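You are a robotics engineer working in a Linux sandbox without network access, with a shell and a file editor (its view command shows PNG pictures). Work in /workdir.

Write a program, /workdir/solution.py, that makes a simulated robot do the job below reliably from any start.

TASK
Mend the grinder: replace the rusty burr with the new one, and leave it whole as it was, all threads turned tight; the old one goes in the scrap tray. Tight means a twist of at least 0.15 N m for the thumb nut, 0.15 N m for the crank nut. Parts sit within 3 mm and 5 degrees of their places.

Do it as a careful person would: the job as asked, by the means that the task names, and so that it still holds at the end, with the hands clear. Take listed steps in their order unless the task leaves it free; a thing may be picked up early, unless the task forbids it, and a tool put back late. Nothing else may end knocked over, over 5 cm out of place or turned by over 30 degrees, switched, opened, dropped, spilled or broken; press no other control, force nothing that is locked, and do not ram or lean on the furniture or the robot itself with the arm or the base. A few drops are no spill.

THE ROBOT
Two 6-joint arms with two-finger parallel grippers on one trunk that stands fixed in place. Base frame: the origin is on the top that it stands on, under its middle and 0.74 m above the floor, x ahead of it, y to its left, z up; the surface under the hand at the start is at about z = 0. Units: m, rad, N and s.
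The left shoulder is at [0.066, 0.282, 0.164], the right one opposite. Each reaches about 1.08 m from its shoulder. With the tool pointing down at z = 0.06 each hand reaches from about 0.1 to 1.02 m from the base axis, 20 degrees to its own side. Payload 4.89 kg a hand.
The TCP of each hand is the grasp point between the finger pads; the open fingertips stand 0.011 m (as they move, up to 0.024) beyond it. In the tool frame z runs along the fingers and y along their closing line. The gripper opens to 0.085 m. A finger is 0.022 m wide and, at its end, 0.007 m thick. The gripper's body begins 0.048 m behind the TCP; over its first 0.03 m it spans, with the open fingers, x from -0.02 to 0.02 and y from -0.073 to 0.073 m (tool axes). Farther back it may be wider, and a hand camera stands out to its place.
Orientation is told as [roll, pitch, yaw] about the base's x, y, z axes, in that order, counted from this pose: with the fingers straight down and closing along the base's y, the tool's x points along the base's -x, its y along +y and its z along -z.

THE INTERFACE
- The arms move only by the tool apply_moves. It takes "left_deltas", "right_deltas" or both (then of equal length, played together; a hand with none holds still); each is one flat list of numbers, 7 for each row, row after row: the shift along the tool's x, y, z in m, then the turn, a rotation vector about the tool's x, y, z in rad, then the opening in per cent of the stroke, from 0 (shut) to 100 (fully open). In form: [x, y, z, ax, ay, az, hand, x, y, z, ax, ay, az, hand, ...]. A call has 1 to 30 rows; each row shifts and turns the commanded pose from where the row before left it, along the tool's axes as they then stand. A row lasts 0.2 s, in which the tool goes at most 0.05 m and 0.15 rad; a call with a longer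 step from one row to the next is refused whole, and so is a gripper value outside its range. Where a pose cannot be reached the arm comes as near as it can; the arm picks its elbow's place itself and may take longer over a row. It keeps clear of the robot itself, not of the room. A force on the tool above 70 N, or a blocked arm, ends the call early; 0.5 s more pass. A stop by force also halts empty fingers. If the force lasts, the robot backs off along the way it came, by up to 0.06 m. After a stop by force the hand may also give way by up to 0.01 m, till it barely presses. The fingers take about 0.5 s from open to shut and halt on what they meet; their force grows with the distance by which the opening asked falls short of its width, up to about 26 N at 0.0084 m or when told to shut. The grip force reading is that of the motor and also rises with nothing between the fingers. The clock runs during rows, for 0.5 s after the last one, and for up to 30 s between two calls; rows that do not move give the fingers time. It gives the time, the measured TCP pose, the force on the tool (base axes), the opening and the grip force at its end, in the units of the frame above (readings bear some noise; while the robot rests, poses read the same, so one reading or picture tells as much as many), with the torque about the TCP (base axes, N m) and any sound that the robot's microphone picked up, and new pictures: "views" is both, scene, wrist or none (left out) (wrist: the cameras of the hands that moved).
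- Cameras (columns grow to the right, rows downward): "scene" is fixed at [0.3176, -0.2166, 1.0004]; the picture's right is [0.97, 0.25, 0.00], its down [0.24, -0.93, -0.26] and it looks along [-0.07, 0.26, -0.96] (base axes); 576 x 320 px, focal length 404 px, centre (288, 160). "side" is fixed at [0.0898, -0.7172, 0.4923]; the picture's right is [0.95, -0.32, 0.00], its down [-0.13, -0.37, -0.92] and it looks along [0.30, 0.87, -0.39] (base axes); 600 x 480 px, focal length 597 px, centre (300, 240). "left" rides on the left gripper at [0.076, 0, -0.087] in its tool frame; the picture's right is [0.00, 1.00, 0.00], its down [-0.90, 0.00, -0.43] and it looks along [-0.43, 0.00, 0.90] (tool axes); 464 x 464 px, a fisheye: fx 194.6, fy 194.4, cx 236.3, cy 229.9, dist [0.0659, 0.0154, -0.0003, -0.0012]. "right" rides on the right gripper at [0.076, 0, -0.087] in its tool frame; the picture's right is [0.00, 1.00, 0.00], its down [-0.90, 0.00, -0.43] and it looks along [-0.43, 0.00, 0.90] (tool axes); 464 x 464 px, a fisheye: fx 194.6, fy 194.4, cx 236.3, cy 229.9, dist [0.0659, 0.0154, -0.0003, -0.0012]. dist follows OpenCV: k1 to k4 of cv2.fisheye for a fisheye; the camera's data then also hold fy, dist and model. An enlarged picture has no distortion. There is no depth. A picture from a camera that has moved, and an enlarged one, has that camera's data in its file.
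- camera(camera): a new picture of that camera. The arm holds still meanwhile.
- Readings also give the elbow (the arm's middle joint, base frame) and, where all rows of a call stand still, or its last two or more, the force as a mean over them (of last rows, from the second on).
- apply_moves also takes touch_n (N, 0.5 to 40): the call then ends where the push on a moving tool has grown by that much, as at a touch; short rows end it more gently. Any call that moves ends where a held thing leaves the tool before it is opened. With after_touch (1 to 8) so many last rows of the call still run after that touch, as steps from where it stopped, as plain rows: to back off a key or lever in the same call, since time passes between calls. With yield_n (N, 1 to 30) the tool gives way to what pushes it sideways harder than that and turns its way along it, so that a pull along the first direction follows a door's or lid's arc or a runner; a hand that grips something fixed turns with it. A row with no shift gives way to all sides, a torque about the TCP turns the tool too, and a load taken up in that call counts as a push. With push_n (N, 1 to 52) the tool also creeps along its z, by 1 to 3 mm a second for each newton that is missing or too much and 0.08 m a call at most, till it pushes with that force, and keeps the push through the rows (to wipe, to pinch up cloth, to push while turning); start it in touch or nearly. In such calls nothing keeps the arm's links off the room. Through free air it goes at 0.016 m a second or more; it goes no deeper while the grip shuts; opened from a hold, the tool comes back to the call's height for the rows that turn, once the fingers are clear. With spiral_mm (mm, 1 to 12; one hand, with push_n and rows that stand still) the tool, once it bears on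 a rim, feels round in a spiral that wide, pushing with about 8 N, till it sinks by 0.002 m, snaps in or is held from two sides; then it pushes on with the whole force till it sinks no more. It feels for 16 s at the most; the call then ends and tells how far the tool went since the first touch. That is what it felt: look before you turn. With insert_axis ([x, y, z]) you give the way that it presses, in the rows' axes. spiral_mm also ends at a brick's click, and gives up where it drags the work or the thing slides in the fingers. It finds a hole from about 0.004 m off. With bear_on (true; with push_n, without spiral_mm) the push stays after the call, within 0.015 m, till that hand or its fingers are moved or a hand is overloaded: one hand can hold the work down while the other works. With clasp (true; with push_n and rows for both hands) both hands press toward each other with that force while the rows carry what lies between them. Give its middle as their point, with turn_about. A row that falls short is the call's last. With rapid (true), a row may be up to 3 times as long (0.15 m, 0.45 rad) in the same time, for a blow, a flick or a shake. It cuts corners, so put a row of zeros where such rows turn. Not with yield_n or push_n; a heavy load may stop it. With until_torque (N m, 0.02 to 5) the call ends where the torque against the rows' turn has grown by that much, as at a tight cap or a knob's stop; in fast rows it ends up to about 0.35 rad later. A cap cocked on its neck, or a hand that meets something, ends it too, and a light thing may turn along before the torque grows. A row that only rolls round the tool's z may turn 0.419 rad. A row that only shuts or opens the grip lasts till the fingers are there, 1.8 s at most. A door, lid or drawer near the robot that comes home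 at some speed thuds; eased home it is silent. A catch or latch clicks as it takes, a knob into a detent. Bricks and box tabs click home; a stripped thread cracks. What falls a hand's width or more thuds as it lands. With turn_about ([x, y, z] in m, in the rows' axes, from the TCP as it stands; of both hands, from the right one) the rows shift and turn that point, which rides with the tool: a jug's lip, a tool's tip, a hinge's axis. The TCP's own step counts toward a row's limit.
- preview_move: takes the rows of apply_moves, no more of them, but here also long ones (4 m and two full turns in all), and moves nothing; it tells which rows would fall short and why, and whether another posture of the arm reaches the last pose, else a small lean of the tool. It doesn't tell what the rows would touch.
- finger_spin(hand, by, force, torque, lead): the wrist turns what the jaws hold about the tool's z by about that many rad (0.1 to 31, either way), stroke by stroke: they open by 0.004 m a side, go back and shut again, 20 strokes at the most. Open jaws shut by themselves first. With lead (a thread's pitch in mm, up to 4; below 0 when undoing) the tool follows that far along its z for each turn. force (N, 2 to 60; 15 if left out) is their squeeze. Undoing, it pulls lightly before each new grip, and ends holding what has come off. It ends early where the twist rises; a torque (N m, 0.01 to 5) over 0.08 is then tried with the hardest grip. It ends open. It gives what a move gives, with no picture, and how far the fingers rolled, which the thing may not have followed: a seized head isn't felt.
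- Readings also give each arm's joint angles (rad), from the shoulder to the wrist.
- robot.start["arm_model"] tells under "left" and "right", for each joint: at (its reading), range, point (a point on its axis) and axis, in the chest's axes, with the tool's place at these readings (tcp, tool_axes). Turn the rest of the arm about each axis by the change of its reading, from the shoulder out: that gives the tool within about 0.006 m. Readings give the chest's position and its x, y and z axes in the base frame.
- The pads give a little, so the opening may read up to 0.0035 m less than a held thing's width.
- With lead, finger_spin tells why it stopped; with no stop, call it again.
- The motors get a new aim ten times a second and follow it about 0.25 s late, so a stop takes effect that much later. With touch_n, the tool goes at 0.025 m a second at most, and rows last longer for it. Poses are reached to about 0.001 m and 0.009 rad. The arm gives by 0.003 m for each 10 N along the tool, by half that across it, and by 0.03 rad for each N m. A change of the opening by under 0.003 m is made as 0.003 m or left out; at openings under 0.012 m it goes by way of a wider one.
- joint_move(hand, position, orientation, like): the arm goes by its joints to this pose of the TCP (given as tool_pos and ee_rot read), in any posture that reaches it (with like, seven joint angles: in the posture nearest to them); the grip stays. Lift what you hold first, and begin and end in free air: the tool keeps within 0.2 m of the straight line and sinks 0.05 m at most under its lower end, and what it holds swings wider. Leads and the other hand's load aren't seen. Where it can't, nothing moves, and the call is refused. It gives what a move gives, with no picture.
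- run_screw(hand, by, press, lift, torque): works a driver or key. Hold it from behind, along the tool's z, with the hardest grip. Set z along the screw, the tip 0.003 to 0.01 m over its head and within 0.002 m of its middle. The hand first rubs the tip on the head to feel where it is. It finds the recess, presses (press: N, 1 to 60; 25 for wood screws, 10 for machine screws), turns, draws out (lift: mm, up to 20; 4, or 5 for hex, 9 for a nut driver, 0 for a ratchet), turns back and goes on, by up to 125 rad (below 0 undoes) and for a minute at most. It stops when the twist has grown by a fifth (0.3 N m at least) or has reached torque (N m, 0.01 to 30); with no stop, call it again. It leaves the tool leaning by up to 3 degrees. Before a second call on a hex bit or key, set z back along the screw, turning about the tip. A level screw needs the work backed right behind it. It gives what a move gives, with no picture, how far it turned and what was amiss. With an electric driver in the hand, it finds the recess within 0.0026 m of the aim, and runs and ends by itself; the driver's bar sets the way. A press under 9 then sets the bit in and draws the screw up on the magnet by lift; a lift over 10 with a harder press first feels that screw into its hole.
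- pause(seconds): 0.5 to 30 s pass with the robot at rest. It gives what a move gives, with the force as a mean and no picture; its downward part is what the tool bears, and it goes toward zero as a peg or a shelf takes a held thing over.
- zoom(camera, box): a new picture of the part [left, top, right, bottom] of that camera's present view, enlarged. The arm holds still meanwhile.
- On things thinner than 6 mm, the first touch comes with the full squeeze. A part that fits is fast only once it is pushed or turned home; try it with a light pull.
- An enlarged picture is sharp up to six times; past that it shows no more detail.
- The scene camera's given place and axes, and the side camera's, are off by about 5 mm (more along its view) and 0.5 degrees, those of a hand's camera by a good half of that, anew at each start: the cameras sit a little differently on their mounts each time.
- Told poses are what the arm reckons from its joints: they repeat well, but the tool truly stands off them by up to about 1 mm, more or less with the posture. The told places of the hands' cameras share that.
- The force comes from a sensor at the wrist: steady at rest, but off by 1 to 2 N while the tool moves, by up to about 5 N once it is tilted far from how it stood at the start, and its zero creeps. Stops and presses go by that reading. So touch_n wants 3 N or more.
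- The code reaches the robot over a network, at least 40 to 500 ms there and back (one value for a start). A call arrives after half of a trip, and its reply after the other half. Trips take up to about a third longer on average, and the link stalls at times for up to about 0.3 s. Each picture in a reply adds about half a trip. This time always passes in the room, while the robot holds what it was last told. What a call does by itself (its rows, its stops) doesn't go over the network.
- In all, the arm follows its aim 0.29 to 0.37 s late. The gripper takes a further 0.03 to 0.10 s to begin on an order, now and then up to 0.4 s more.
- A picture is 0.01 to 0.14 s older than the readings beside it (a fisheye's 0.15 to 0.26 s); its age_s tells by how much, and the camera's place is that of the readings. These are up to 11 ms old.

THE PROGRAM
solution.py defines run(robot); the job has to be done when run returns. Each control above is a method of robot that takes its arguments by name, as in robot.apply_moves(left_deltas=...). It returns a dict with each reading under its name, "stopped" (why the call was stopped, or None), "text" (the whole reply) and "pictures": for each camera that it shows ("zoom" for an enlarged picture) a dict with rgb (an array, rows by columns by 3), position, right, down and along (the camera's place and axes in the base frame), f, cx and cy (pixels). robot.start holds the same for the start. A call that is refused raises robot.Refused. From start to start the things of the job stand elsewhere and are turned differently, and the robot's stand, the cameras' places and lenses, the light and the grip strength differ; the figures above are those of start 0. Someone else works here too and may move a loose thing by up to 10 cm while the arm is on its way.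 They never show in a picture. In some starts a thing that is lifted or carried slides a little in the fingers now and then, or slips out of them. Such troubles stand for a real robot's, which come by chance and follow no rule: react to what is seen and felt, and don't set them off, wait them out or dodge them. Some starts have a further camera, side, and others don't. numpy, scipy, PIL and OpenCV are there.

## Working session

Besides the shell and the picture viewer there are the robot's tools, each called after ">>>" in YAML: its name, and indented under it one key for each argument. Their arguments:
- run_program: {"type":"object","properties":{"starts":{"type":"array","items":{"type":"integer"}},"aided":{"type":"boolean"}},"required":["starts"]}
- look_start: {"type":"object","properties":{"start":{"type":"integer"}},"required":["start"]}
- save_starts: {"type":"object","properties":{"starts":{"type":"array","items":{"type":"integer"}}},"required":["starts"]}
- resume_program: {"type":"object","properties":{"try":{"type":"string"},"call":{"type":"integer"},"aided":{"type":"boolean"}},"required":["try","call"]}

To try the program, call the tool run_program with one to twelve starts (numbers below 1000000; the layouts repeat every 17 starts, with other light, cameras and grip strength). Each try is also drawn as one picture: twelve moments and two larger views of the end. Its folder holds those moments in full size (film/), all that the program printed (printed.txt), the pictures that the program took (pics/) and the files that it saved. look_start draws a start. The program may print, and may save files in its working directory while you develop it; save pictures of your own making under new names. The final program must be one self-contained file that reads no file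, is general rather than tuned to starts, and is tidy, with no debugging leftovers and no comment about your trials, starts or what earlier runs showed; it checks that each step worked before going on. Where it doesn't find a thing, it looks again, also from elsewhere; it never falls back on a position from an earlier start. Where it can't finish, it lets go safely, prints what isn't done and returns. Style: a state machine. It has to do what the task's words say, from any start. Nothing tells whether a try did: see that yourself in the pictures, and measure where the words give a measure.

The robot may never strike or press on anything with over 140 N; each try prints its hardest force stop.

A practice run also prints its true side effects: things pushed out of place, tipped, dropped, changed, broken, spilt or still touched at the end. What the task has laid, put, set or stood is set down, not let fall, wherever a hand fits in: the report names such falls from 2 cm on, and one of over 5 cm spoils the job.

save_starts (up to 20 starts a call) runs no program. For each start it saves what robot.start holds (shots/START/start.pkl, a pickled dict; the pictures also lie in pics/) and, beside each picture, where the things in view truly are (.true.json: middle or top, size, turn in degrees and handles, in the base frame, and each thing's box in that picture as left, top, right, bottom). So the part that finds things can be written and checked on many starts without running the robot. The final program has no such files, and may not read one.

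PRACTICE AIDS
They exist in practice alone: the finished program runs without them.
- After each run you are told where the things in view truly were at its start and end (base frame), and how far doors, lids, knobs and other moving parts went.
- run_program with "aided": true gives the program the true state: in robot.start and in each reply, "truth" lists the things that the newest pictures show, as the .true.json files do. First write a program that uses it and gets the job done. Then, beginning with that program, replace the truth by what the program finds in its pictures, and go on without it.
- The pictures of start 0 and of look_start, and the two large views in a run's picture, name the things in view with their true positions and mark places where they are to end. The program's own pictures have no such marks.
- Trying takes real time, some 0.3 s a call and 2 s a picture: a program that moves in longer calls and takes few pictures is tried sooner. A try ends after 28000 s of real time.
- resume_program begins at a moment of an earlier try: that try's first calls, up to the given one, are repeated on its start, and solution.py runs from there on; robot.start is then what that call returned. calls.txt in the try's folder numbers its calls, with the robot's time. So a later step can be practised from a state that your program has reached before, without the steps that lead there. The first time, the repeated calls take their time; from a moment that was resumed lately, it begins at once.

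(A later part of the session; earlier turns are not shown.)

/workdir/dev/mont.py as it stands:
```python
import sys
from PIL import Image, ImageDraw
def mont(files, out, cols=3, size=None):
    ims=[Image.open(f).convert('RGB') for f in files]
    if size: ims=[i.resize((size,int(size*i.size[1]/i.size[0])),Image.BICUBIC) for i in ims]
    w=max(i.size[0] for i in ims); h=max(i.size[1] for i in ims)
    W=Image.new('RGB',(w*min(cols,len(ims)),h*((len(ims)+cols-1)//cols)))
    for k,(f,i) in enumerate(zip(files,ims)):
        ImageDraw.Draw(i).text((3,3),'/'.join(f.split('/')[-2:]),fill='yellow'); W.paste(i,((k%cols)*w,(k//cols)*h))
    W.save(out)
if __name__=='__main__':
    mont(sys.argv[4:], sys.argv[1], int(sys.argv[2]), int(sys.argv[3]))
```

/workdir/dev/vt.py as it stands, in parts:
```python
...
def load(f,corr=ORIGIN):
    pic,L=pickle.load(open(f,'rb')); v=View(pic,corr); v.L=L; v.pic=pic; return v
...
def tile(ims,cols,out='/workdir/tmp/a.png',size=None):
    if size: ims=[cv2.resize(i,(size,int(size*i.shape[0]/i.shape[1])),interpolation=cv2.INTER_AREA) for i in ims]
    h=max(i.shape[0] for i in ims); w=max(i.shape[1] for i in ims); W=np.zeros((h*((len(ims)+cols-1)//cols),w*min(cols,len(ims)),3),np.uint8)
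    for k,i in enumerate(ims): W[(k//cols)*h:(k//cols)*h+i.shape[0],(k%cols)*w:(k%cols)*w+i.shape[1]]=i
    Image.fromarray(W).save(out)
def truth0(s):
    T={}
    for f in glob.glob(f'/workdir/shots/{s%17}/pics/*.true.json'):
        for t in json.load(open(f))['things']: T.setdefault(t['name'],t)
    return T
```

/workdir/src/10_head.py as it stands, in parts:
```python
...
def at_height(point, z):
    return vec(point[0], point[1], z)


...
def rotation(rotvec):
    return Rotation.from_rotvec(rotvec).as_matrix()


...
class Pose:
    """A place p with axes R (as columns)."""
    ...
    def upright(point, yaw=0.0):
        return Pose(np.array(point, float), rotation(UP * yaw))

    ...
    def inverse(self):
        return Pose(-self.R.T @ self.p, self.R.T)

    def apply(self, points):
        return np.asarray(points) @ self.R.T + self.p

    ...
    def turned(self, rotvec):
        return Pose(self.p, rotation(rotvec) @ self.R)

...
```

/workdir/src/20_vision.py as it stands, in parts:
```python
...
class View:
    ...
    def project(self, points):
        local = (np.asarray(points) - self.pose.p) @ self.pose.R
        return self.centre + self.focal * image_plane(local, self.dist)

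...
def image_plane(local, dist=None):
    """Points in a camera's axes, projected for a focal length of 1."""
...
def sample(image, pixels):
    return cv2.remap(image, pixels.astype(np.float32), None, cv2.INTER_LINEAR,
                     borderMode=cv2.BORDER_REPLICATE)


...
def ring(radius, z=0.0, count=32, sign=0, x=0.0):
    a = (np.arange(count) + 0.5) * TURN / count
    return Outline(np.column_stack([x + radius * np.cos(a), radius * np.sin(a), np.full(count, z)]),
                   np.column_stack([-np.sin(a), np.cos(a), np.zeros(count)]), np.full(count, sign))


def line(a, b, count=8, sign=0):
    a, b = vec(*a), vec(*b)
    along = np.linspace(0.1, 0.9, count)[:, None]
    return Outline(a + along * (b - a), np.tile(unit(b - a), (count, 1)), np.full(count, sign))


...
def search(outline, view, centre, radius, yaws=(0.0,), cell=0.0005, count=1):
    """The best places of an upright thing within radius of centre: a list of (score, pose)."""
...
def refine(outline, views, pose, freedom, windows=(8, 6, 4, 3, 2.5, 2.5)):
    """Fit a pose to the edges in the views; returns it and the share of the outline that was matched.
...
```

```bash
cd /workdir; cat dev/base.py dev/base2.py dev/vt.py dev/t1.py; cat dev/e8.py
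```

```text
import math, pickle, time
import numpy as np, cv2
from scipy.spatial.transform import Rotation as Rot
from PIL import Image
np.set_printoptions(precision=4, suppress=True, linewidth=160)
R0 = np.diag([-1., 1., -1.])
def rot_of(rpy): return Rot.from_euler('xyz', rpy).as_matrix() @ R0
def rpy_of(R): return Rot.from_matrix(R @ R0).as_euler('xyz')
def down(yaw, pitch=0., roll=0.): return rot_of([roll, pitch, yaw])
class Bot:
    def __init__(s, robot):
        s.r = robot; s.last = robot.start; s.open = {h: min(100, robot.start[h+'_opening']/0.085*100) for h in ('left','right')}
        s.truth = robot.start.get('truth'); s.n = 0
    def take(s, r):
        if 'left_tool_pos' in r: s.last = r
        return r
    def p(s, h): return np.array(s.last[h+'_tool_pos'])
    def R(s, h): return rot_of(s.last[h+'_ee_rot'])
    def rows(s, h, p, R, grip=None, step=0.04, astep=0.14, hold=0, p0=None, Ra=None):
        p0 = s.p(h) if p0 is None else p0; Ra = s.R(h) if Ra is None else Ra
        if grip is not None: s.open[h] = grip
        rv = Rot.from_matrix(Ra.T @ R).as_rotvec()
        n = max(1, math.ceil(np.linalg.norm(p-p0)/step), math.ceil(np.linalg.norm(rv)/astep))
        out = []; Rc = Ra
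        for i in range(n):
            out.append(list(Rc.T @ ((p-p0)/n)) + list(rv/n) + [s.open[h]])
            Rc = Rc @ Rot.from_rotvec(rv/n).as_matrix()
        out += [[0]*6+[s.open[h]]]*hold
        return out
    def play(s, h, rows, **kw):
        for i in range(0, len(rows), 30):
            r = s.take(s.r.apply_moves(**{h+'_deltas': [float(v) for row in rows[i:i+30] for v in row]}, **kw))
            if r['stopped']: print('STOP', r['stopped'][:70]); break
        return r
    def go(s, h, p, R=None, grip=None, step=0.04, hold=0, astep=0.14, **kw):
        p = np.array(p, float); R = s.R(h) if R is None else R
        return s.play(h, s.rows(h, p, R, grip, step, astep, hold), **kw)
    def show(s, h, tag=''):
        L = s.last
        print(tag, 't=%.1f'%L['clock'], h, s.p(h), np.array(L[h+'_ee_rot']), 'F', L[h+'_wrist_force'], 'T', L[h+'_torque'], 'open', L[h+'_opening'], 'ff', L[h+'_finger_force'], 'q', L[h+'_joint angles'], L['stopped'])
    def save(s, name, pic):
        Image.fromarray(pic['rgb']).save(name+'.png'); pickle.dump((pic, {k:v for k,v in s.last.items() if k!='pictures'}), open(name+'.pkl','wb'))
    def cam(s, c, name):
        r = s.take(s.r.camera(camera=c)); s.save(name, r['pictures'][c]); return r['pictures'][c]
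    def zoom(s, c, box, name):
        r = s.take(s.r.zoom(camera=c, box=[int(round(v)) for v in box])); s.save(name, r['pictures']['zoom']); return r['pictures']['zoom']
    def zoom_at(s, c, pic, P, half, name):
        u, v = project(pic, P)
        return s.zoom(c, [u-half, v-half, u+half, v+half], name)
def project(c, P):
    d = np.asarray(P, float) - c['position']
    x, y, z = d @ c['right'], d @ c['down'], d @ c['along']
    if c.get('model') == 'fisheye':
        r = np.hypot(x, y); th = np.arctan2(r, z); k = c['dist']
        td = th*(1+k[0]*th**2+k[1]*th**4+k[2]*th**6+k[3]*th**8); sc = td/np.maximum(r,1e-9)
        return np.stack([c['cx']+c['f']*x*sc, c['cy']+c['fy']*y*sc], -1)
    return np.stack([c['cx']+c['f']*x/z, c['cy']+c.get('fy',c['f'])*y/z], -1)
def thing(T, name):
    T = T['things'] if isinstance(T, dict) else T
    return [t for t in T if t['name']==name]
def tr(b, names=None, cam='scene'):
    r = b.take(b.r.camera(camera=cam))
    for t in r.get('truth', []):
        if names is None or any(n in t['name'] for n in names): print('     T', t['name'], t.get('centre'), t.get('yaw'), t.get('tilt'))
def txt(r):
    skip=('clock','left_','right_','chest','left joints','right joints')
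    print('   TXT', [l for l in r['text'].split('\n') if not l.startswith(skip)], {k:v for k,v in r.items() if not k.startswith(skip+('text','pictures','truth'))})
# tracked-command version for experiments
class Bot2(Bot):
    def __init__(s, robot):
        super().__init__(robot); s.c = {}
        for h in ('left','right'): s.sync(h)
    def sync(s, h): s.c[h] = (s.p(h), s.R(h))
    def go(s, h, p=None, R=None, grip=None, step=0.04, hold=0, astep=0.14, **kw):
        p0, Ra = s.c[h]
        p = p0 if p is None else np.array(p, float); R = Ra if R is None else R
        r = s.play(h, s.rows(h, p, R, grip, step, astep, hold, p0, Ra), **kw)
        s.c[h] = (p, R)
        if r['stopped'] or 'push_n' in kw or 'yield_n' in kw: s.sync(h)
        return r
    def by(s, h, d, **kw): return s.go(h, s.c[h][0]+np.array(d), **kw)
    def jm(s, h, p, R, **kw):
        r = s.take(s.r.joint_move(hand=h, position=[float(v) for v in p], orientation=[float(v) for v in rpy_of(R)], **kw)); s.c[h]=(np.array(p,float),R); return r
    def grip(s, h, w): return s.go(h, grip=w/0.085*100)
    def spin(s, h, a, dz=0., rate=0.4, **kw):
        n = max(1, math.ceil(abs(a)/rate)); p, R = s.c[h]
        r = s.play(h, [[0,0,dz/n,0,0,a/n,s.open[h]]]*n, **kw)
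        s.c[h] = (p+R[:,2]*dz, R@Rot.from_rotvec([0,0,a]).as_matrix())
        if r['stopped'] or 'push_n' in kw or 'yield_n' in kw: s.sync(h)
        return r
    def sh(s, h, tag=''):
        L=s.last; print(tag.ljust(8),'%.1f'%L['clock'],h[0],np.round(s.p(h)*1000,1),'err',np.round((s.p(h)-s.c[h][0])*1000,1),np.array(L[h+'_ee_rot']),L[h+'_wrist_force'],L[h+'_torque'],L[h+'_opening'],L[h+'_finger_force'], 'q6',L[h+'_joint angles'][-1], '')
def U(a): return np.array([math.cos(a), math.sin(a), 0.])
def Z(z): return np.array([0,0,z])
rad=math.radians
def zat(b,h,P,half,name):
    p=b.p(h); R=b.R(h)
    c=dict(f=194.6,fy=194.4,cx=236.3,cy=229.9,dist=[0.0659,0.0154,-0.0003,-0.0012],model='fisheye')
    c['position']=p+R@[0.076,0,-0.087]; c['right']=R@[0,1,0]; c['down']=R@[-0.9028,0,-0.43]; c['along']=R@[-0.43,0,0.9028]
    return b.zoom_at(h,c,P,half,name)
import pickle,glob,sys,json,os
for f in sorted(glob.glob('/workdir/src/*.py')): exec(compile(open(f).read(),f,'exec'))
from PIL import Image, ImageDraw
np.set_printoptions(precision=4,suppress=True,linewidth=160)
def load(f,corr=ORIGIN):
    pic,L=pickle.load(open(f,'rb')); v=View(pic,corr); v.L=L; v.pic=pic; return v
def draw(view,outs,scale=1,gain=1.5,label=''):
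    im=np.clip(view.rgb*gain,0,255).astype(np.uint8); im=cv2.resize(im,None,fx=scale,fy=scale,interpolation=cv2.INTER_CUBIC)
    for o,col in zip(outs,[(0,255,0),(0,255,255),(255,0,255),(255,255,0)]*5):
        P=o.points if hasattr(o,'points') else np.atleast_2d(o)
        for u,v in (view.project(P)+0.5)*scale-0.5:
            if abs(u)<5000 and abs(v)<5000: cv2.circle(im,(int(u*16),int(v*16)),16,col,-1,cv2.LINE_AA,4)
    cv2.putText(im,label,(3,14),0,0.5,(255,255,0)); return im
def tile(ims,cols,out='/workdir/tmp/a.png',size=None):
    if size: ims=[cv2.resize(i,(size,int(size*i.shape[0]/i.shape[1])),interpolation=cv2.INTER_AREA) for i in ims]
    h=max(i.shape[0] for i in ims); w=max(i.shape[1] for i in ims); W=np.zeros((h*((len(ims)+cols-1)//cols),w*min(cols,len(ims)),3),np.uint8)
    for k,i in enumerate(ims): W[(k//cols)*h:(k//cols)*h+i.shape[0],(k%cols)*w:(k%cols)*w+i.shape[1]]=i
    Image.fromarray(W).save(out)
def truth0(s):
    T={}
    for f in glob.glob(f'/workdir/shots/{s%17}/pics/*.true.json'):
        for t in json.load(open(f))['things']: T.setdefault(t['name'],t)
    return T
exec(open('/workdir/dev/vt.py').read())
import time
# nominal mount from readings
A=[]
for f in glob.glob('runs/009_*/cal*.pkl'):
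    v=load(f); T=Pose(np.array(v.L['left_tool_pos']),Rotation.from_euler('xyz',v.L['left_ee_rot']).as_matrix()@TOOL_DOWN); m=T.inverse()@v.told
    A.append(np.r_[m.p,m.R[:,2],m.R[:,0]])
print(np.mean(A,0).round(5).tolist(),np.std(A,0))
ims=[]
for s in (2,5,7,9):
    G=np.array(truth0(s)['crank nut']['centre']); G[2]=0.2115
    for k in range(6):
        v=load(f'runs/009_start{s}/cal{k}.pkl'); t=time.time()
        o=ring(0.0124,0,48)+ring(0.0032,0,20,1)
        sc,p=search(o,v,G,0.01,cell=0.0003)[0]
        p2,q=refine(o,[v],p,[.002,.002,.004,0,0,0])
        # radial edge profile
        res=[]
        for r0 in (0.0032,0.0124):
            oo=ring(r0,0,48).placed(p2); n,e,w=nearest_edges(oo,v,3); d=((e-v.project(oo.points))*n).sum(1); res.append(np.median(d))
        print(s,k,'%.2f %.2f'%(sc,q),(p2.p-G)*1000,np.round(res,2),'%.2fs'%(time.time()-t))
        if s==2: ims.append(draw(v,[o.placed(p2)]))
tile(ims,3)
def run(robot):
    t0=time.time()
    b = Bot2(robot); h='left'; g='right'
    T=b.truth
    G=np.array(thing(T,'crank nut')[0]['centre'])*[1,1,0]
    b.jm(g,[0.38,-0.20,0.36],down(0)); b.jm(h,[0.36,0.24,0.36],down(0))
    for s in (h,g):
        pic=b.cam(s,'sv_'+s); b.zoom(s,[106,50,366,310],'svz_'+s)
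    B=np.array(thing(b.last['truth']+T,'burr')[0]['centre'])
    b.go(g,[0.38,-0.30,0.36])
    b.go(h,G+[0.076,0,0.28]); pic=b.cam(h,'top'); b.zoom_at(h,pic,G+Z(0.15),90,'top_z')
    k=0
    for yaw,dz,dx in ((1.0,0.25,0),(-0.6,0.25,0),(-2.2,0.25,0),(-2.2,0.25,0.06),(-0.6,0.31,0.0),(1.0,0.25,0.06)):
        b.go(h,G+U(yaw)*dx+Z(dz),down(yaw),astep=0.14) if dx or dz>0.26 or k in(0,5) else b.spin(h,1.6)
        P=b.p(h); R=b.R(h)
        c=dict(pic); c['position']=P+R@[0.076,0,-0.087]; c['right']=R@[0,1,0]; c['down']=R@[-0.9028,0,-0.43]; c['along']=R@[-0.43,0,0.9028]
        b.zoom_at(h,c,G+Z(0.2115),39,'cal%d'%k); k+=1
    b.go(h,B*[1,1,0]+[0.05,0,0.28],down(0))
    k=0
    for yaw,dx in ((0,0.076),(0,0.0),(-1.6,0.03)):
        b.go(h,B*[1,1,0]+U(yaw)*dx+Z(0.09),down(yaw))
        P=b.p(h); R=b.R(h)
        c=dict(pic); c['position']=P+R@[0.076,0,-0.087]; c['right']=R@[0,1,0]; c['down']=R@[-0.9028,0,-0.43]; c['along']=R@[-0.43,0,0.9028]
        b.zoom_at(h,c,B,39,'burr%d'%k); k+=1
    b.cam(h,'burr_w'); pickle.dump(T+b.last['truth'],open('truth.pkl','wb'))
    print(time.time()-t0, time.ctime(t0))
```

View /workdir/start0/pics/000_side.png

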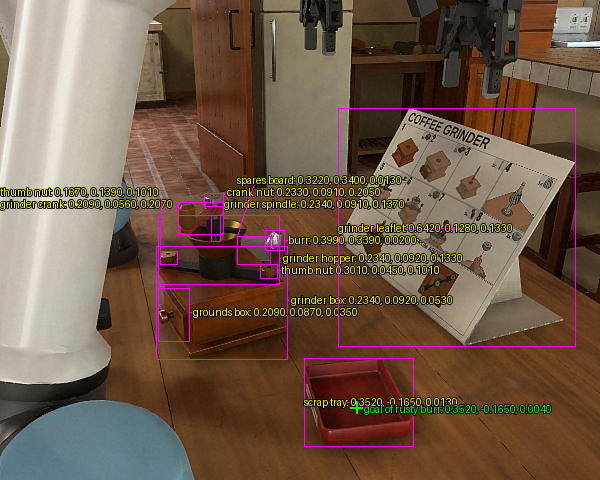

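```bash
cd /workdir; ls runs/009_start2 runs/010_start0 runs/011_start0 runs/007_start0 | head -120; cat shots/0/pics/000_scene.true.json | head -c 3500; python3 - <<'E'
import pickle
s=pickle.load(open('shots/0/start.pkl','rb'))
print([k for k in s]); print(s['arm_model'])
E
```

```text
runs/007_start0:
calls.txt
film
film.png
hc.pkl
hc.png
hn.pkl
hn.png
hn_z.pkl
hn_z.png
hub.pkl
hub.png
hub_z.pkl
hub_z.png
pics
printed.txt
s1.pkl
s1.png
s2.pkl
s2.png
s3.pkl
s3.png
s4_-1.pkl
s4_-1.png
s4_1.pkl
s4_1.png
solution.py
th.pkl
th.png

runs/009_start2:
burr0.pkl
burr0.png
burr1.pkl
burr1.png
burr2.pkl
burr2.png
burr_w.pkl
burr_w.png
cal0.pkl
cal0.png
cal1.pkl
cal1.png
cal2.pkl
cal2.png
cal3.pkl
cal3.png
cal4.pkl
cal4.png
cal5.pkl
cal5.png
calls.txt
film
film.png
pics
printed.txt
solution.py
sv_left.pkl
sv_left.png
sv_right.pkl
sv_right.png
svz_left.pkl
svz_left.png
svz_right.pkl
svz_right.png
top.pkl
top.png
top_z.pkl
top_z.png
truth.pkl

runs/010_start0:
calls.txt
film
film.png
hh.pkl
hh.png
pics
printed.txt
s2.pkl
s2.png
s5.pkl
s5.png
s6.pkl
s6.png
solution.py
sp0.pkl
sp0.png
sp0w.pkl
sp0w.png
sp1.pkl
sp1.png
sp1w.pkl
sp1w.png
sp2.pkl
sp2.png
sp3.pkl
sp3.png
tn0left.pkl
tn0left.png
tn0right.pkl
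tn0right.png
tn1left.pkl
tn1left.png
tn1right.pkl
tn1right.png

runs/011_start0:
calls.txt
film
film.png
hb.pkl
hb.png
hh.pkl
hh.png
pics
printed.txt
s0_2.pkl
s0_2.png
s0_3.pkl
{"time_s": 0.0, "things": [{"name": "grinder box", "centre": [0.234, 0.092, 0.053], "size": [0.156, 0.156, 0.106], "yaw": -80.0, "tilt": 0, "foot_top_z": [0.0, 0.106], "box": [252, 101, 319, 174]}, {"name": "grounds box", "centre": [0.209, 0.087, 0.035], "size": [0.096, 0.141, 0.042], "yaw": -80.0, "tilt": 0, "foot_top_z": [0.014, 0.056]}, {"name": "grinder spindle", "centre": [0.234, 0.091, 0.137], "size": [0.021, 0.021, 0.144], "yaw": -125.0, "tilt": 0, "foot_top_z": [0.065, 0.209]}, {"name": "burr", "centre": [0.399, 0.339, 0.02], "size": [0.036, 0.036, 0.03], "yaw": -50.0, "tilt": 21, "foot_top_z": [-0.003, 0.043], "box": [361, 66, 376, 79]}, {"name": "grinder hopper", "centre": [0.234, 0.092, 0.133], "size": [0.188, 0.092, 0.09], "yaw": -35.0, "tilt": 0, "foot_top_z": [0.088, 0.178], "box": [258, 102, 315, 164]}, {"name": "grinder crank", "centre": [0.209, 0.056, 0.207], "size": [0.108, 0.024, 0.043], "yaw": -125.0, "tilt": 0, "foot_top_z": [0.185, 0.229], "box": [248, 116, 291, 145]}, {"name": "thumb nut", "centre": [0.167, 0.139, 0.101], "size": [0.025, 0.025, 0.014], "yaw": -80.0, "tilt": 0, "foot_top_z": [0.094, 0.108], "box": [259, 100, 269, 110]}, {"name": "thumb nut", "centre": [0.301, 0.045, 0.101], "size": [0.025, 0.025, 0.014], "yaw": -80.0, "tilt": 0, "foot_top_z": [0.094, 0.108], "box": [303, 150, 314, 161]}, {"name": "crank nut", "centre": [0.233, 0.091, 0.205], "size": [0.027, 0.027, 0.014], "yaw": -125.0, "tilt": 0, "foot_top_z": [0.197, 0.212], "box": [279, 107, 292, 120]}, {"name": "rusty burr", "centre": [0.234, 0.091, 0.107], "size": [0.036, 0.036, 0.03], "yaw": -125.0, "tilt":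 0, "foot_top_z": [0.092, 0.122], "box": [279, 125, 293, 135]}, {"name": "grinder scrap", "top": [0.352, -0.165, 0.004], "size": [0.124, 0.104], "yaw": -99.0}, {"name": "grinder leaflet", "centre": [0.642, 0.128, 0.133], "size": [0.42, 0.193, 0.265], "yaw": -86.0, "tilt": 0, "foot_top_z": [0.0, 0.265], "box": [397, 46, 527, 255]}, {"name": "spares board", "centre": [0.322, 0.34, 0.013], "size": [0.12, 0.12, 0.026], "yaw": -105.0, "tilt": 0, "foot_top_z": [0.0, 0.026], "box": [311, 40, 370, 95]}, {"name": "scrap tray", "centre": [0.352, -0.165, 0.013], "size": [0.13, 0.11, 0.025], "yaw": -99.0, "tilt": 0, "foot_top_z": [0.0, 0.025], "box": [275, 218, 336, 286]}]}['stopped', 'text', 'clock', 'left_tool_pos', 'left_ee_rot', 'left_wrist_force', 'left_torque', 'left_opening', 'left_finger_force', 'left_joint angles', 'left_elbow', 'right_tool_pos', 'right_ee_rot', 'right_wrist_force', 'right_torque', 'right_opening', 'right_finger_force', 'right_joint angles', 'right_elbow', 'chest position', 'chest axes', 'pictures', 'arm_model']
{'left': {'at': [-0.04136, -0.19391, 0.00017, 1.62839, 1.43518, 1.56957, -0.04224], 'range': [[-2.96706, 2.96706], [-1.65806, 1.95477], [0.0, 0.0], [0.03491, 2.86234], [-1.15192, 4.76475], [-2.96706, 2.96706], [-3.05433, 3.05433]], 'point': [[0.06, 0.42, 0.0], [0.0657, 0.2821, 0.0], [0.0657, 0.2821, 0.0], [-0.0216, 0.4096, 0.4171], [0.3665, 0.4257, 0.4704], [0.3717, 0.2988, 0.4704], [0.4717, 0.3028, 0.3705]], 'axis': [[0.0, 0.0, -1.0], [-0.0413, 0.9991, 0.0], [0.0, 0.0, 0.0], [-0.0413, 0.9991, 0.0], [0.0413, -0.9991, 0.0], [0.9991, 0.0413, 0.0009], [-0.001, 0.0011, 1.0]], 'slides': [False, False, False, False, False, False, False], 'tcp': [0.4719, 0.3026, 0.2284], 'tool_axes': [[-1.0, 0.001, -0.001], [0.001, 1.0, -0.0011], [0.001, -0.0011, -1.0]]},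 'right': {'at': [0.45082, 0.31451, 0.0, 1.13761, 1.45299, 1.5708, 0.45064], 'range': [[-2.96706, 2.96706], [-1.65806, 1.95477], [0.0, 0.0], [0.03491, 2.86234], [-1.15192, 4.76475], [-2.96706, 2.96706], [-3.05433, 3.05433]], 'point': [[0.06, -0.42, 0.0], [-0.0001, -0.2958, 0.0], [-0.0001, -0.2958, 0.0], [0.1753, -0.3564, 0.4042], [0.5257, -0.1868, 0.4506], [0.4703, -0.0725, 0.4506], [0.5604, -0.0289, 0.3507]], 'axis': [[0.0, 0.0, 1.0], [-0.4357, 0.9001, 0.0], [0.0, 0.0, 0.0], [-0.4357, 0.9001, 0.0], [0.4357, -0.9001, 0.0], [-0.9001, -0.4357, -0.0008], [0.0008, 0.0003, -1.0]], 'slides': [False, False, False, False, False, False, False], 'tcp': [0.5605, -0.0288, 0.2086], 'tool_axes': [[-1.0, -0.0001, -0.0008], [-0.0001, 1.0, 0.0003], [0.0008, 0.0003, -1.0]]}}
```

```bash
cd /workdir; python3 dev/mont.py tmp/a.png 4 400 runs/009_start2/sv_left.png runs/009_start2/sv_right.png runs/009_start2/top.png runs/009_start2/top_z.png runs/009_start5/sv_left.png runs/009_start5/sv_right.png runs/009_start5/top.png runs/009_start5/top_z.png runs/009_start7/svz_left.png runs/009_start7/svz_right.png runs/009_start7/top.png runs/009_start7/top_z.png
```

```text
(no output)
```

View /workdir/tmp/a.png

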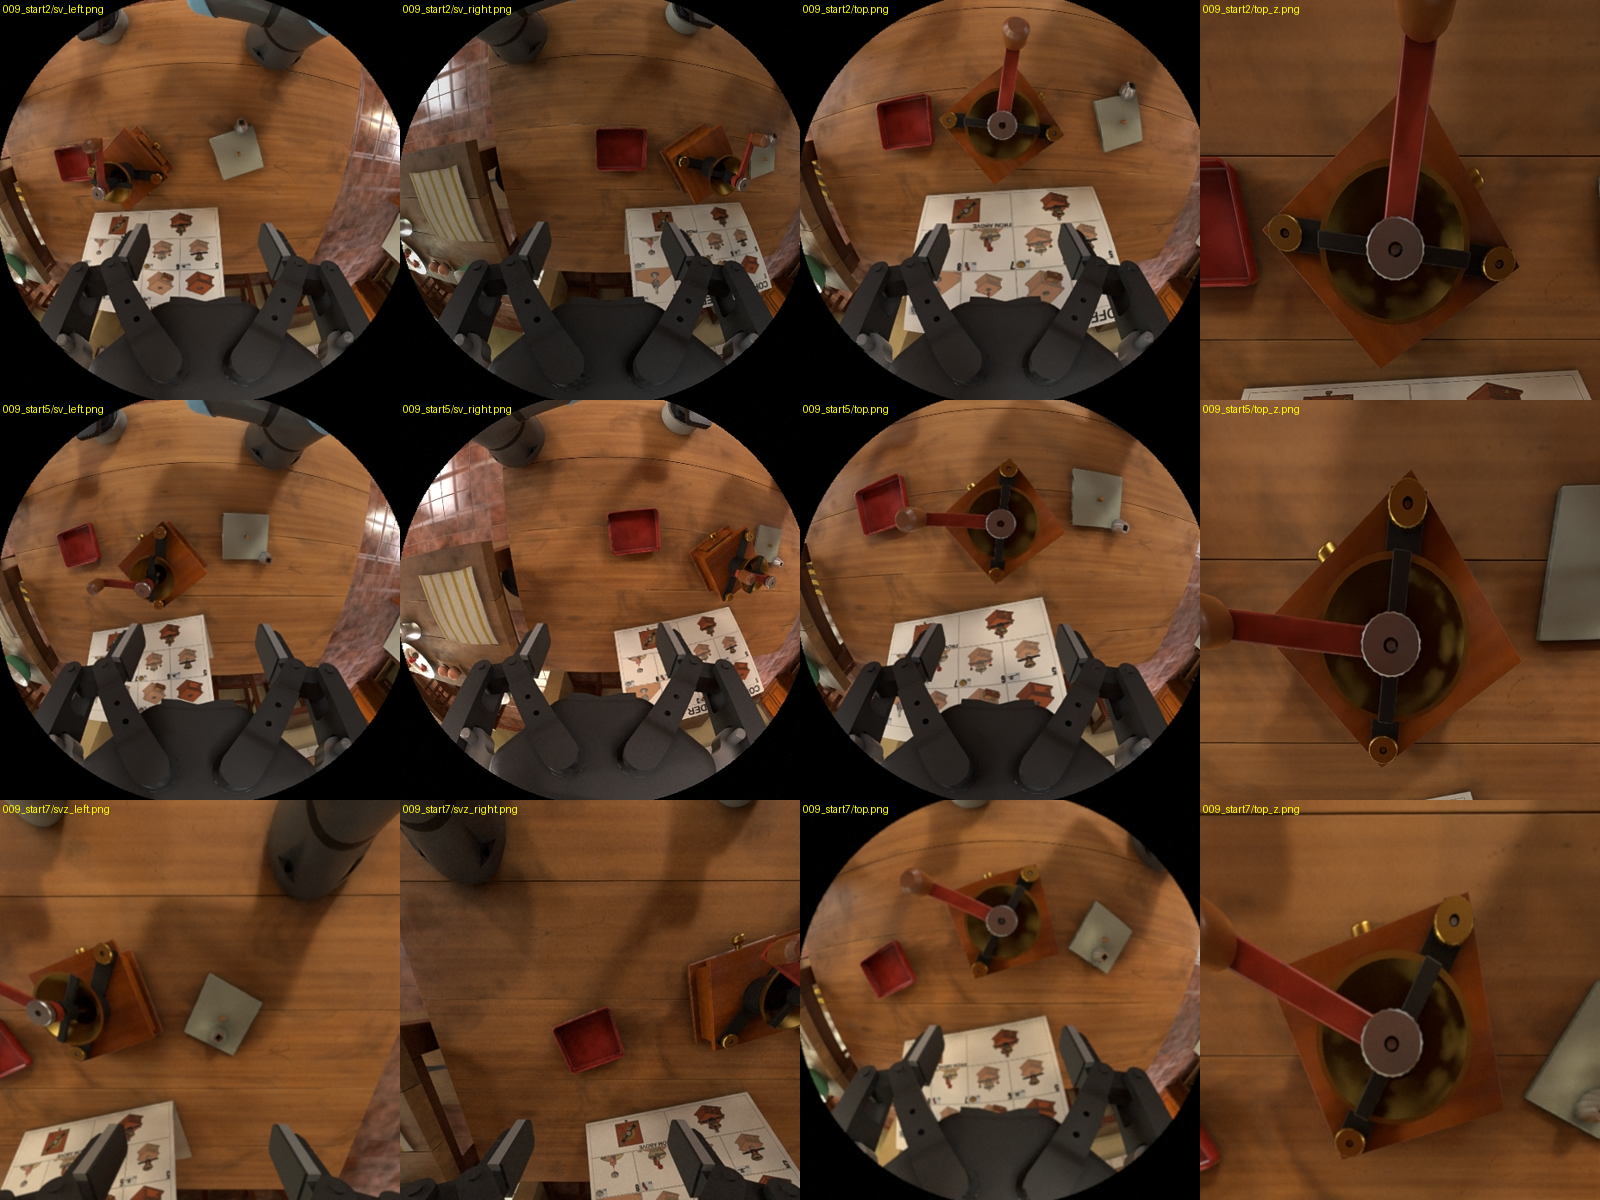

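```bash
cd /workdir; python3 dev/mont.py tmp/a.png 4 400 runs/010_start0/tn0left.png runs/010_start0/tn1right.png runs/010_start0/sp0.png runs/010_start0/sp0w.png runs/011_start0/sp1.png runs/011_start0/sp1w.png runs/011_start0/sp2.png runs/011_start0/sp3.png runs/011_start0/hb.png runs/011_start0/hh.png runs/007_start0/hn_z.png runs/007_start0/hub_z.png; python3 dev/mont.py tmp/b.png 4 400 runs/009_start{2,5,7,9}/burr0.png runs/009_start{2,5,7,9}/burr1.png runs/009_start{2,5,7,9}/burr2.png
```

```text
(no output)
```

View /workdir/tmp/a.png

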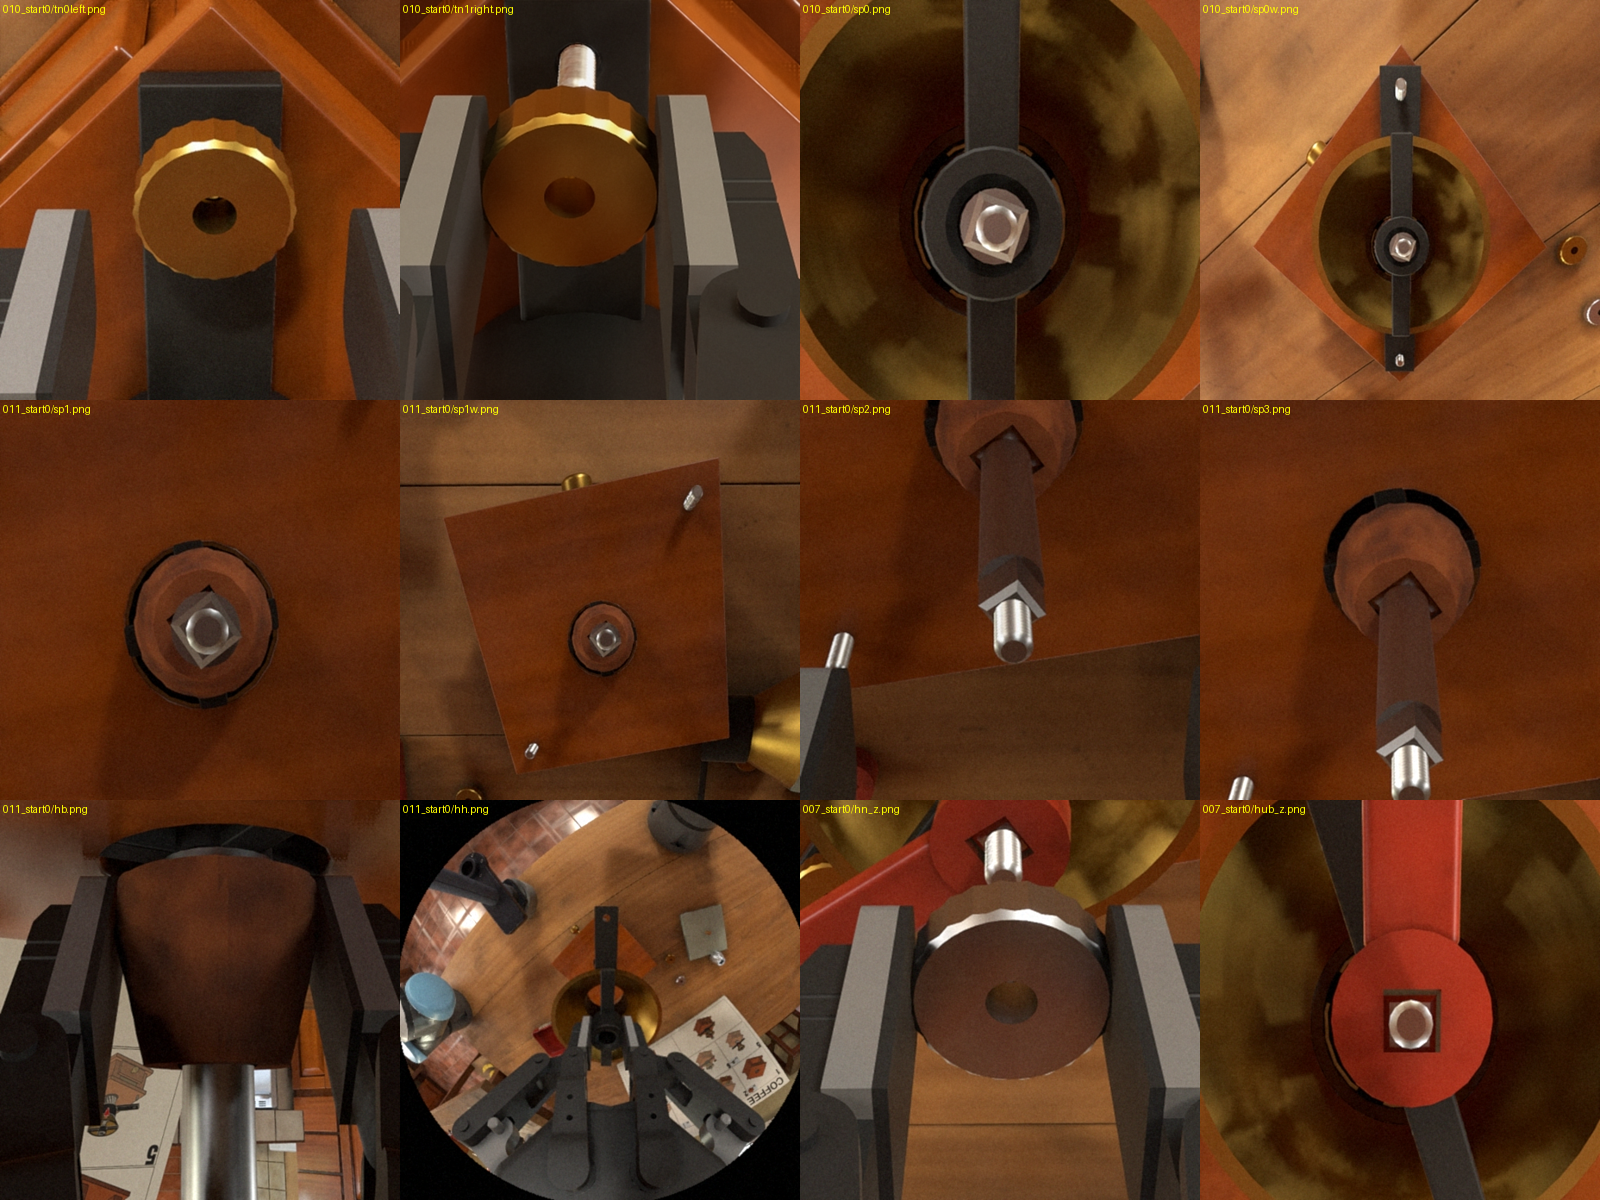

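View /workdir/tmp/b.png

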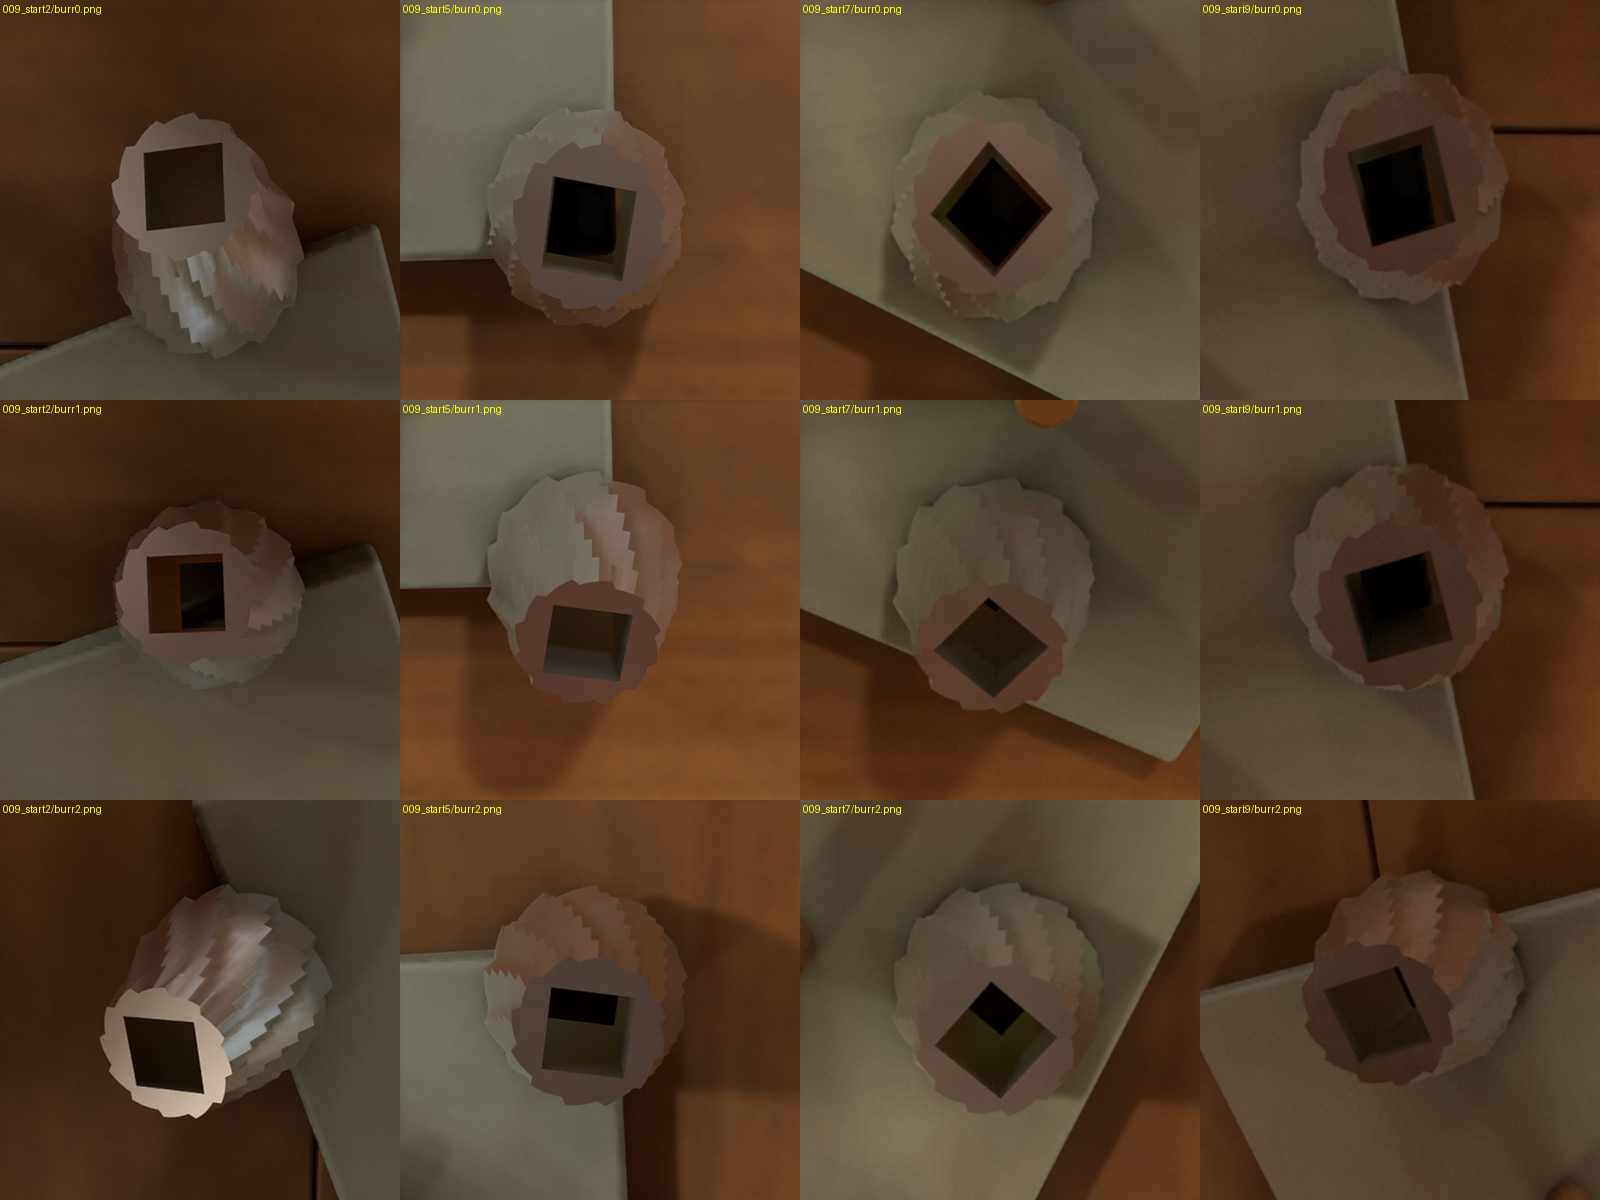

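```bash
cd /workdir; grep -h -m3 -i "open\|width\|0\.03" runs/012_start1/printed.txt | cut -c1-220; cat > dev/t2.py <<'E'
exec(open('/workdir/dev/vt.py').read())
def radial(v,pose,z,r0,r1,n=120,sector=None):
    a=(np.arange(96)+.5)*TURN/96; r=np.linspace(r0,r1,n)
    P=np.stack([np.cos(a)[:,None]*r,np.sin(a)[:,None]*r,np.full((96,n),z)],-1)
    return sample(v.rgb,v.project(pose.apply(P)))
NUT=ring(0.0123,0,48)+ring(0.00327,0,24,1)
ims=[]
for s in (2,5,7,9):
    G=np.array(truth0(s)['crank nut']['centre']); G[2]=0.2115
    V=[load(f'runs/009_start{s}/cal{k}.pkl') for k in range(6)]
    loc=[]
    for v in V:
        sc,p=search(NUT,v,G,0.01,cell=0.0003)[0]
        p,q=refine(ring(0.00327,0,24,1),[v],p,[.002,.002,.0002,0,0,0])
        loc.append(v.told.inverse().apply(p.p))
    loc=np.array(loc)
    def res(x):
        c=Pose(x[:3]*.003,rotation(x[3:6]*.005)); P=G+x[6:9]*.01
        e=[image_plane((v.told@c).inverse().apply(P))-image_plane(l) for v,l in zip(V,loc)]
        return np.r_[np.ravel(e)*0.14/1e-4,x]
    r=least_squares(res,np.zeros(9)); x=r.x
    cov=np.linalg.inv(r.jac.T@r.jac); sd=np.sqrt(np.diag(cov))
    print(s,'corr mm',x[:3]*3,'mrad',x[3:6]*5,'P',x[6:9]*10,'\n  res(0.1mm)',r.fun[:12].round(1),'sd',(sd*[3,3,3,5,5,5,10,10,10]).round(2))
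    c=Pose(x[:3]*.003,rotation(x[3:6]*.005)); P=G+x[6:9]*.01
    pickle.dump((c,P),open(f'tmp/corr{s}.pkl','wb'))
    for k in (0,3,5):
        v=load(f'runs/009_start{s}/cal{k}.pkl',c)
        im=radial(v,Pose.upright(P),0,0,0.016,320); im=np.clip(im*1.6,0,255).astype(np.uint8); im=cv2.resize(im,(640,192))
        for mm in range(0,17): cv2.line(im,(mm*40,0),(mm*40,8),(0,255,0))
        ims.append(im)
tile(ims,3,size=520)
E
python3 dev/t2.py
```

```text
0 0 t 1.7 w 0.0355 0.0355 ff 41.3 F [0.2, 0.4, -1.8]  []
2 corr mm [ 2.0533 -2.147  -1.7644] mrad [-1.3825 -5.43    2.0038] P [-0.3096 -0.8346 -4.8518] 
  res(0.1mm) [-1.  -0.5 -1.4 -2.1  2.5  2.5 -0.6 -1.8 -0.5  0.2  0.9  1.7] sd [0.31 1.24 2.6  2.36 2.09 1.79 0.05 0.05 2.87]
5 corr mm [ 3.4066 -0.4507  0.4024] mrad [1.7017 5.792  1.3673] P [-0.2523  0.2933 -2.421 ] 
  res(0.1mm) [-2.9  0.   2.6  0.5  0.  -0.5 -1.4  1.4  0.5 -0.1  1.4 -1.3] sd [0.3  1.23 2.59 2.33 2.06 1.74 0.04 0.04 2.87]
7 corr mm [3.1804 1.5431 1.4512] mrad [ 5.9752 -2.5209  2.284 ] P [-0.2782 -0.5643  2.4298] 
  res(0.1mm) [ 0.3  0.5 -0.3  0.6 -0.  -0.9  0.2  0.4 -0.2 -0.6  0.  -0.2] sd [0.28 1.26 2.58 2.27 2.02 1.7  0.04 0.04 2.84]
9 corr mm [1.9808 3.4712 2.3609] mrad [-1.5982  2.4099 -5.7294] P [0.4828 0.3675 3.3416] 
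  res(0.1mm) [-0.9 -0.3  0.4  1.1  1.  -0.9 -1.3  0.4 -0.1  0.   1.  -0.3] sd [0.28 1.26 2.58 2.27 2.01 1.69 0.04 0.04 2.86]
```

View /workdir/tmp/a.png

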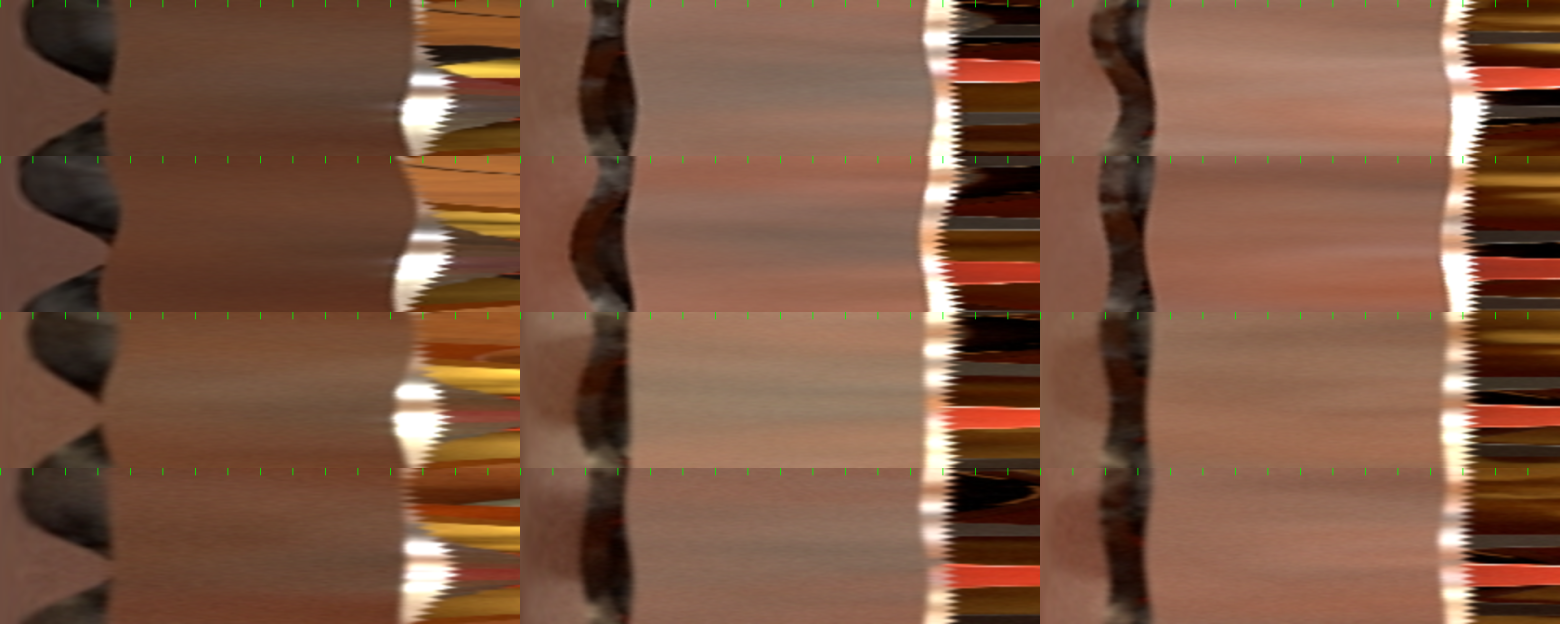

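```bash
cd /workdir; sed -i 's/P=G+x\[6:9\]\*.01/P=G+x[6:9]*[.01,.01,.0002]/g' dev/t2.py; python3 dev/t2.py | grep corr; cat >> dev/vt.py <<'E'
def plan(v,pose,z,x0,x1,y0,y1,ppm=4,gain=1.6,tick=5):
    """plan view in pose's frame (mm), x to the right, y up, with tick grid"""
    xs=np.arange(x0*ppm,x1*ppm)/ppm/1000; ys=np.arange(y1*ppm,y0*ppm,-1)/ppm/1000
    P=np.stack(np.broadcast_arrays(xs[None],ys[:,None],z),-1)
    im=np.clip(sample(v.rgb,v.project(pose.apply(P)))*gain,0,255).astype(np.uint8).copy()
    for x in range(-1000,1000,tick):
        for y in range(-1000,1000,tick):
            if x0<x<x1 and y0<y<y1: cv2.circle(im,((x-x0)*ppm,(y1-y)*ppm),1 if x and y else 2,(0,255,0) if x%(2*tick)==0 and y%(2*tick)==0 else (0,120,255),-1)
    return im
E
cat > dev/t3.py <<'E'
exec(open('/workdir/dev/vt.py').read())
ims=[]
s=7; c,P=pickle.load(open(f'tmp/corr{s}.pkl','rb')); T=truth0(s); v=load(f'runs/009_start{s}/top_z.pkl',c)
b=Pose.upright(at_height(P,0),math.radians(T['grinder hopper']['yaw']))
ims=[plan(v,b,.088,-100,100,-100,100,4),plan(v,b,.157,-100,100,-100,100,4),plan(v,b,.108,-100,100,-40,40,4),plan(v,b.turned(-UP*math.pi/2),.195,-100,100,-40,40,4)]
tile(ims,2)
E
python3 dev/t3.py
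```

```text
2 corr mm [ 2.0522 -0.1535 -6.122 ] mrad [-1.946  -5.4308  2.1616] P [-0.314  -0.831  -1.1731] 
5 corr mm [ 3.4162  0.5375 -1.7654] mrad [1.4003 5.7051 1.4035] P [-0.2522  0.2895 -0.5856] 
7 corr mm [3.1891 0.5045 3.6386] mrad [ 5.9966 -2.5683  2.3409] P [-0.2793 -0.5654  0.6007] 
9 corr mm [1.977  2.0598 5.3484] mrad [-1.4535  2.4544 -5.8922] P [0.4847 0.3689 0.8139] 
```

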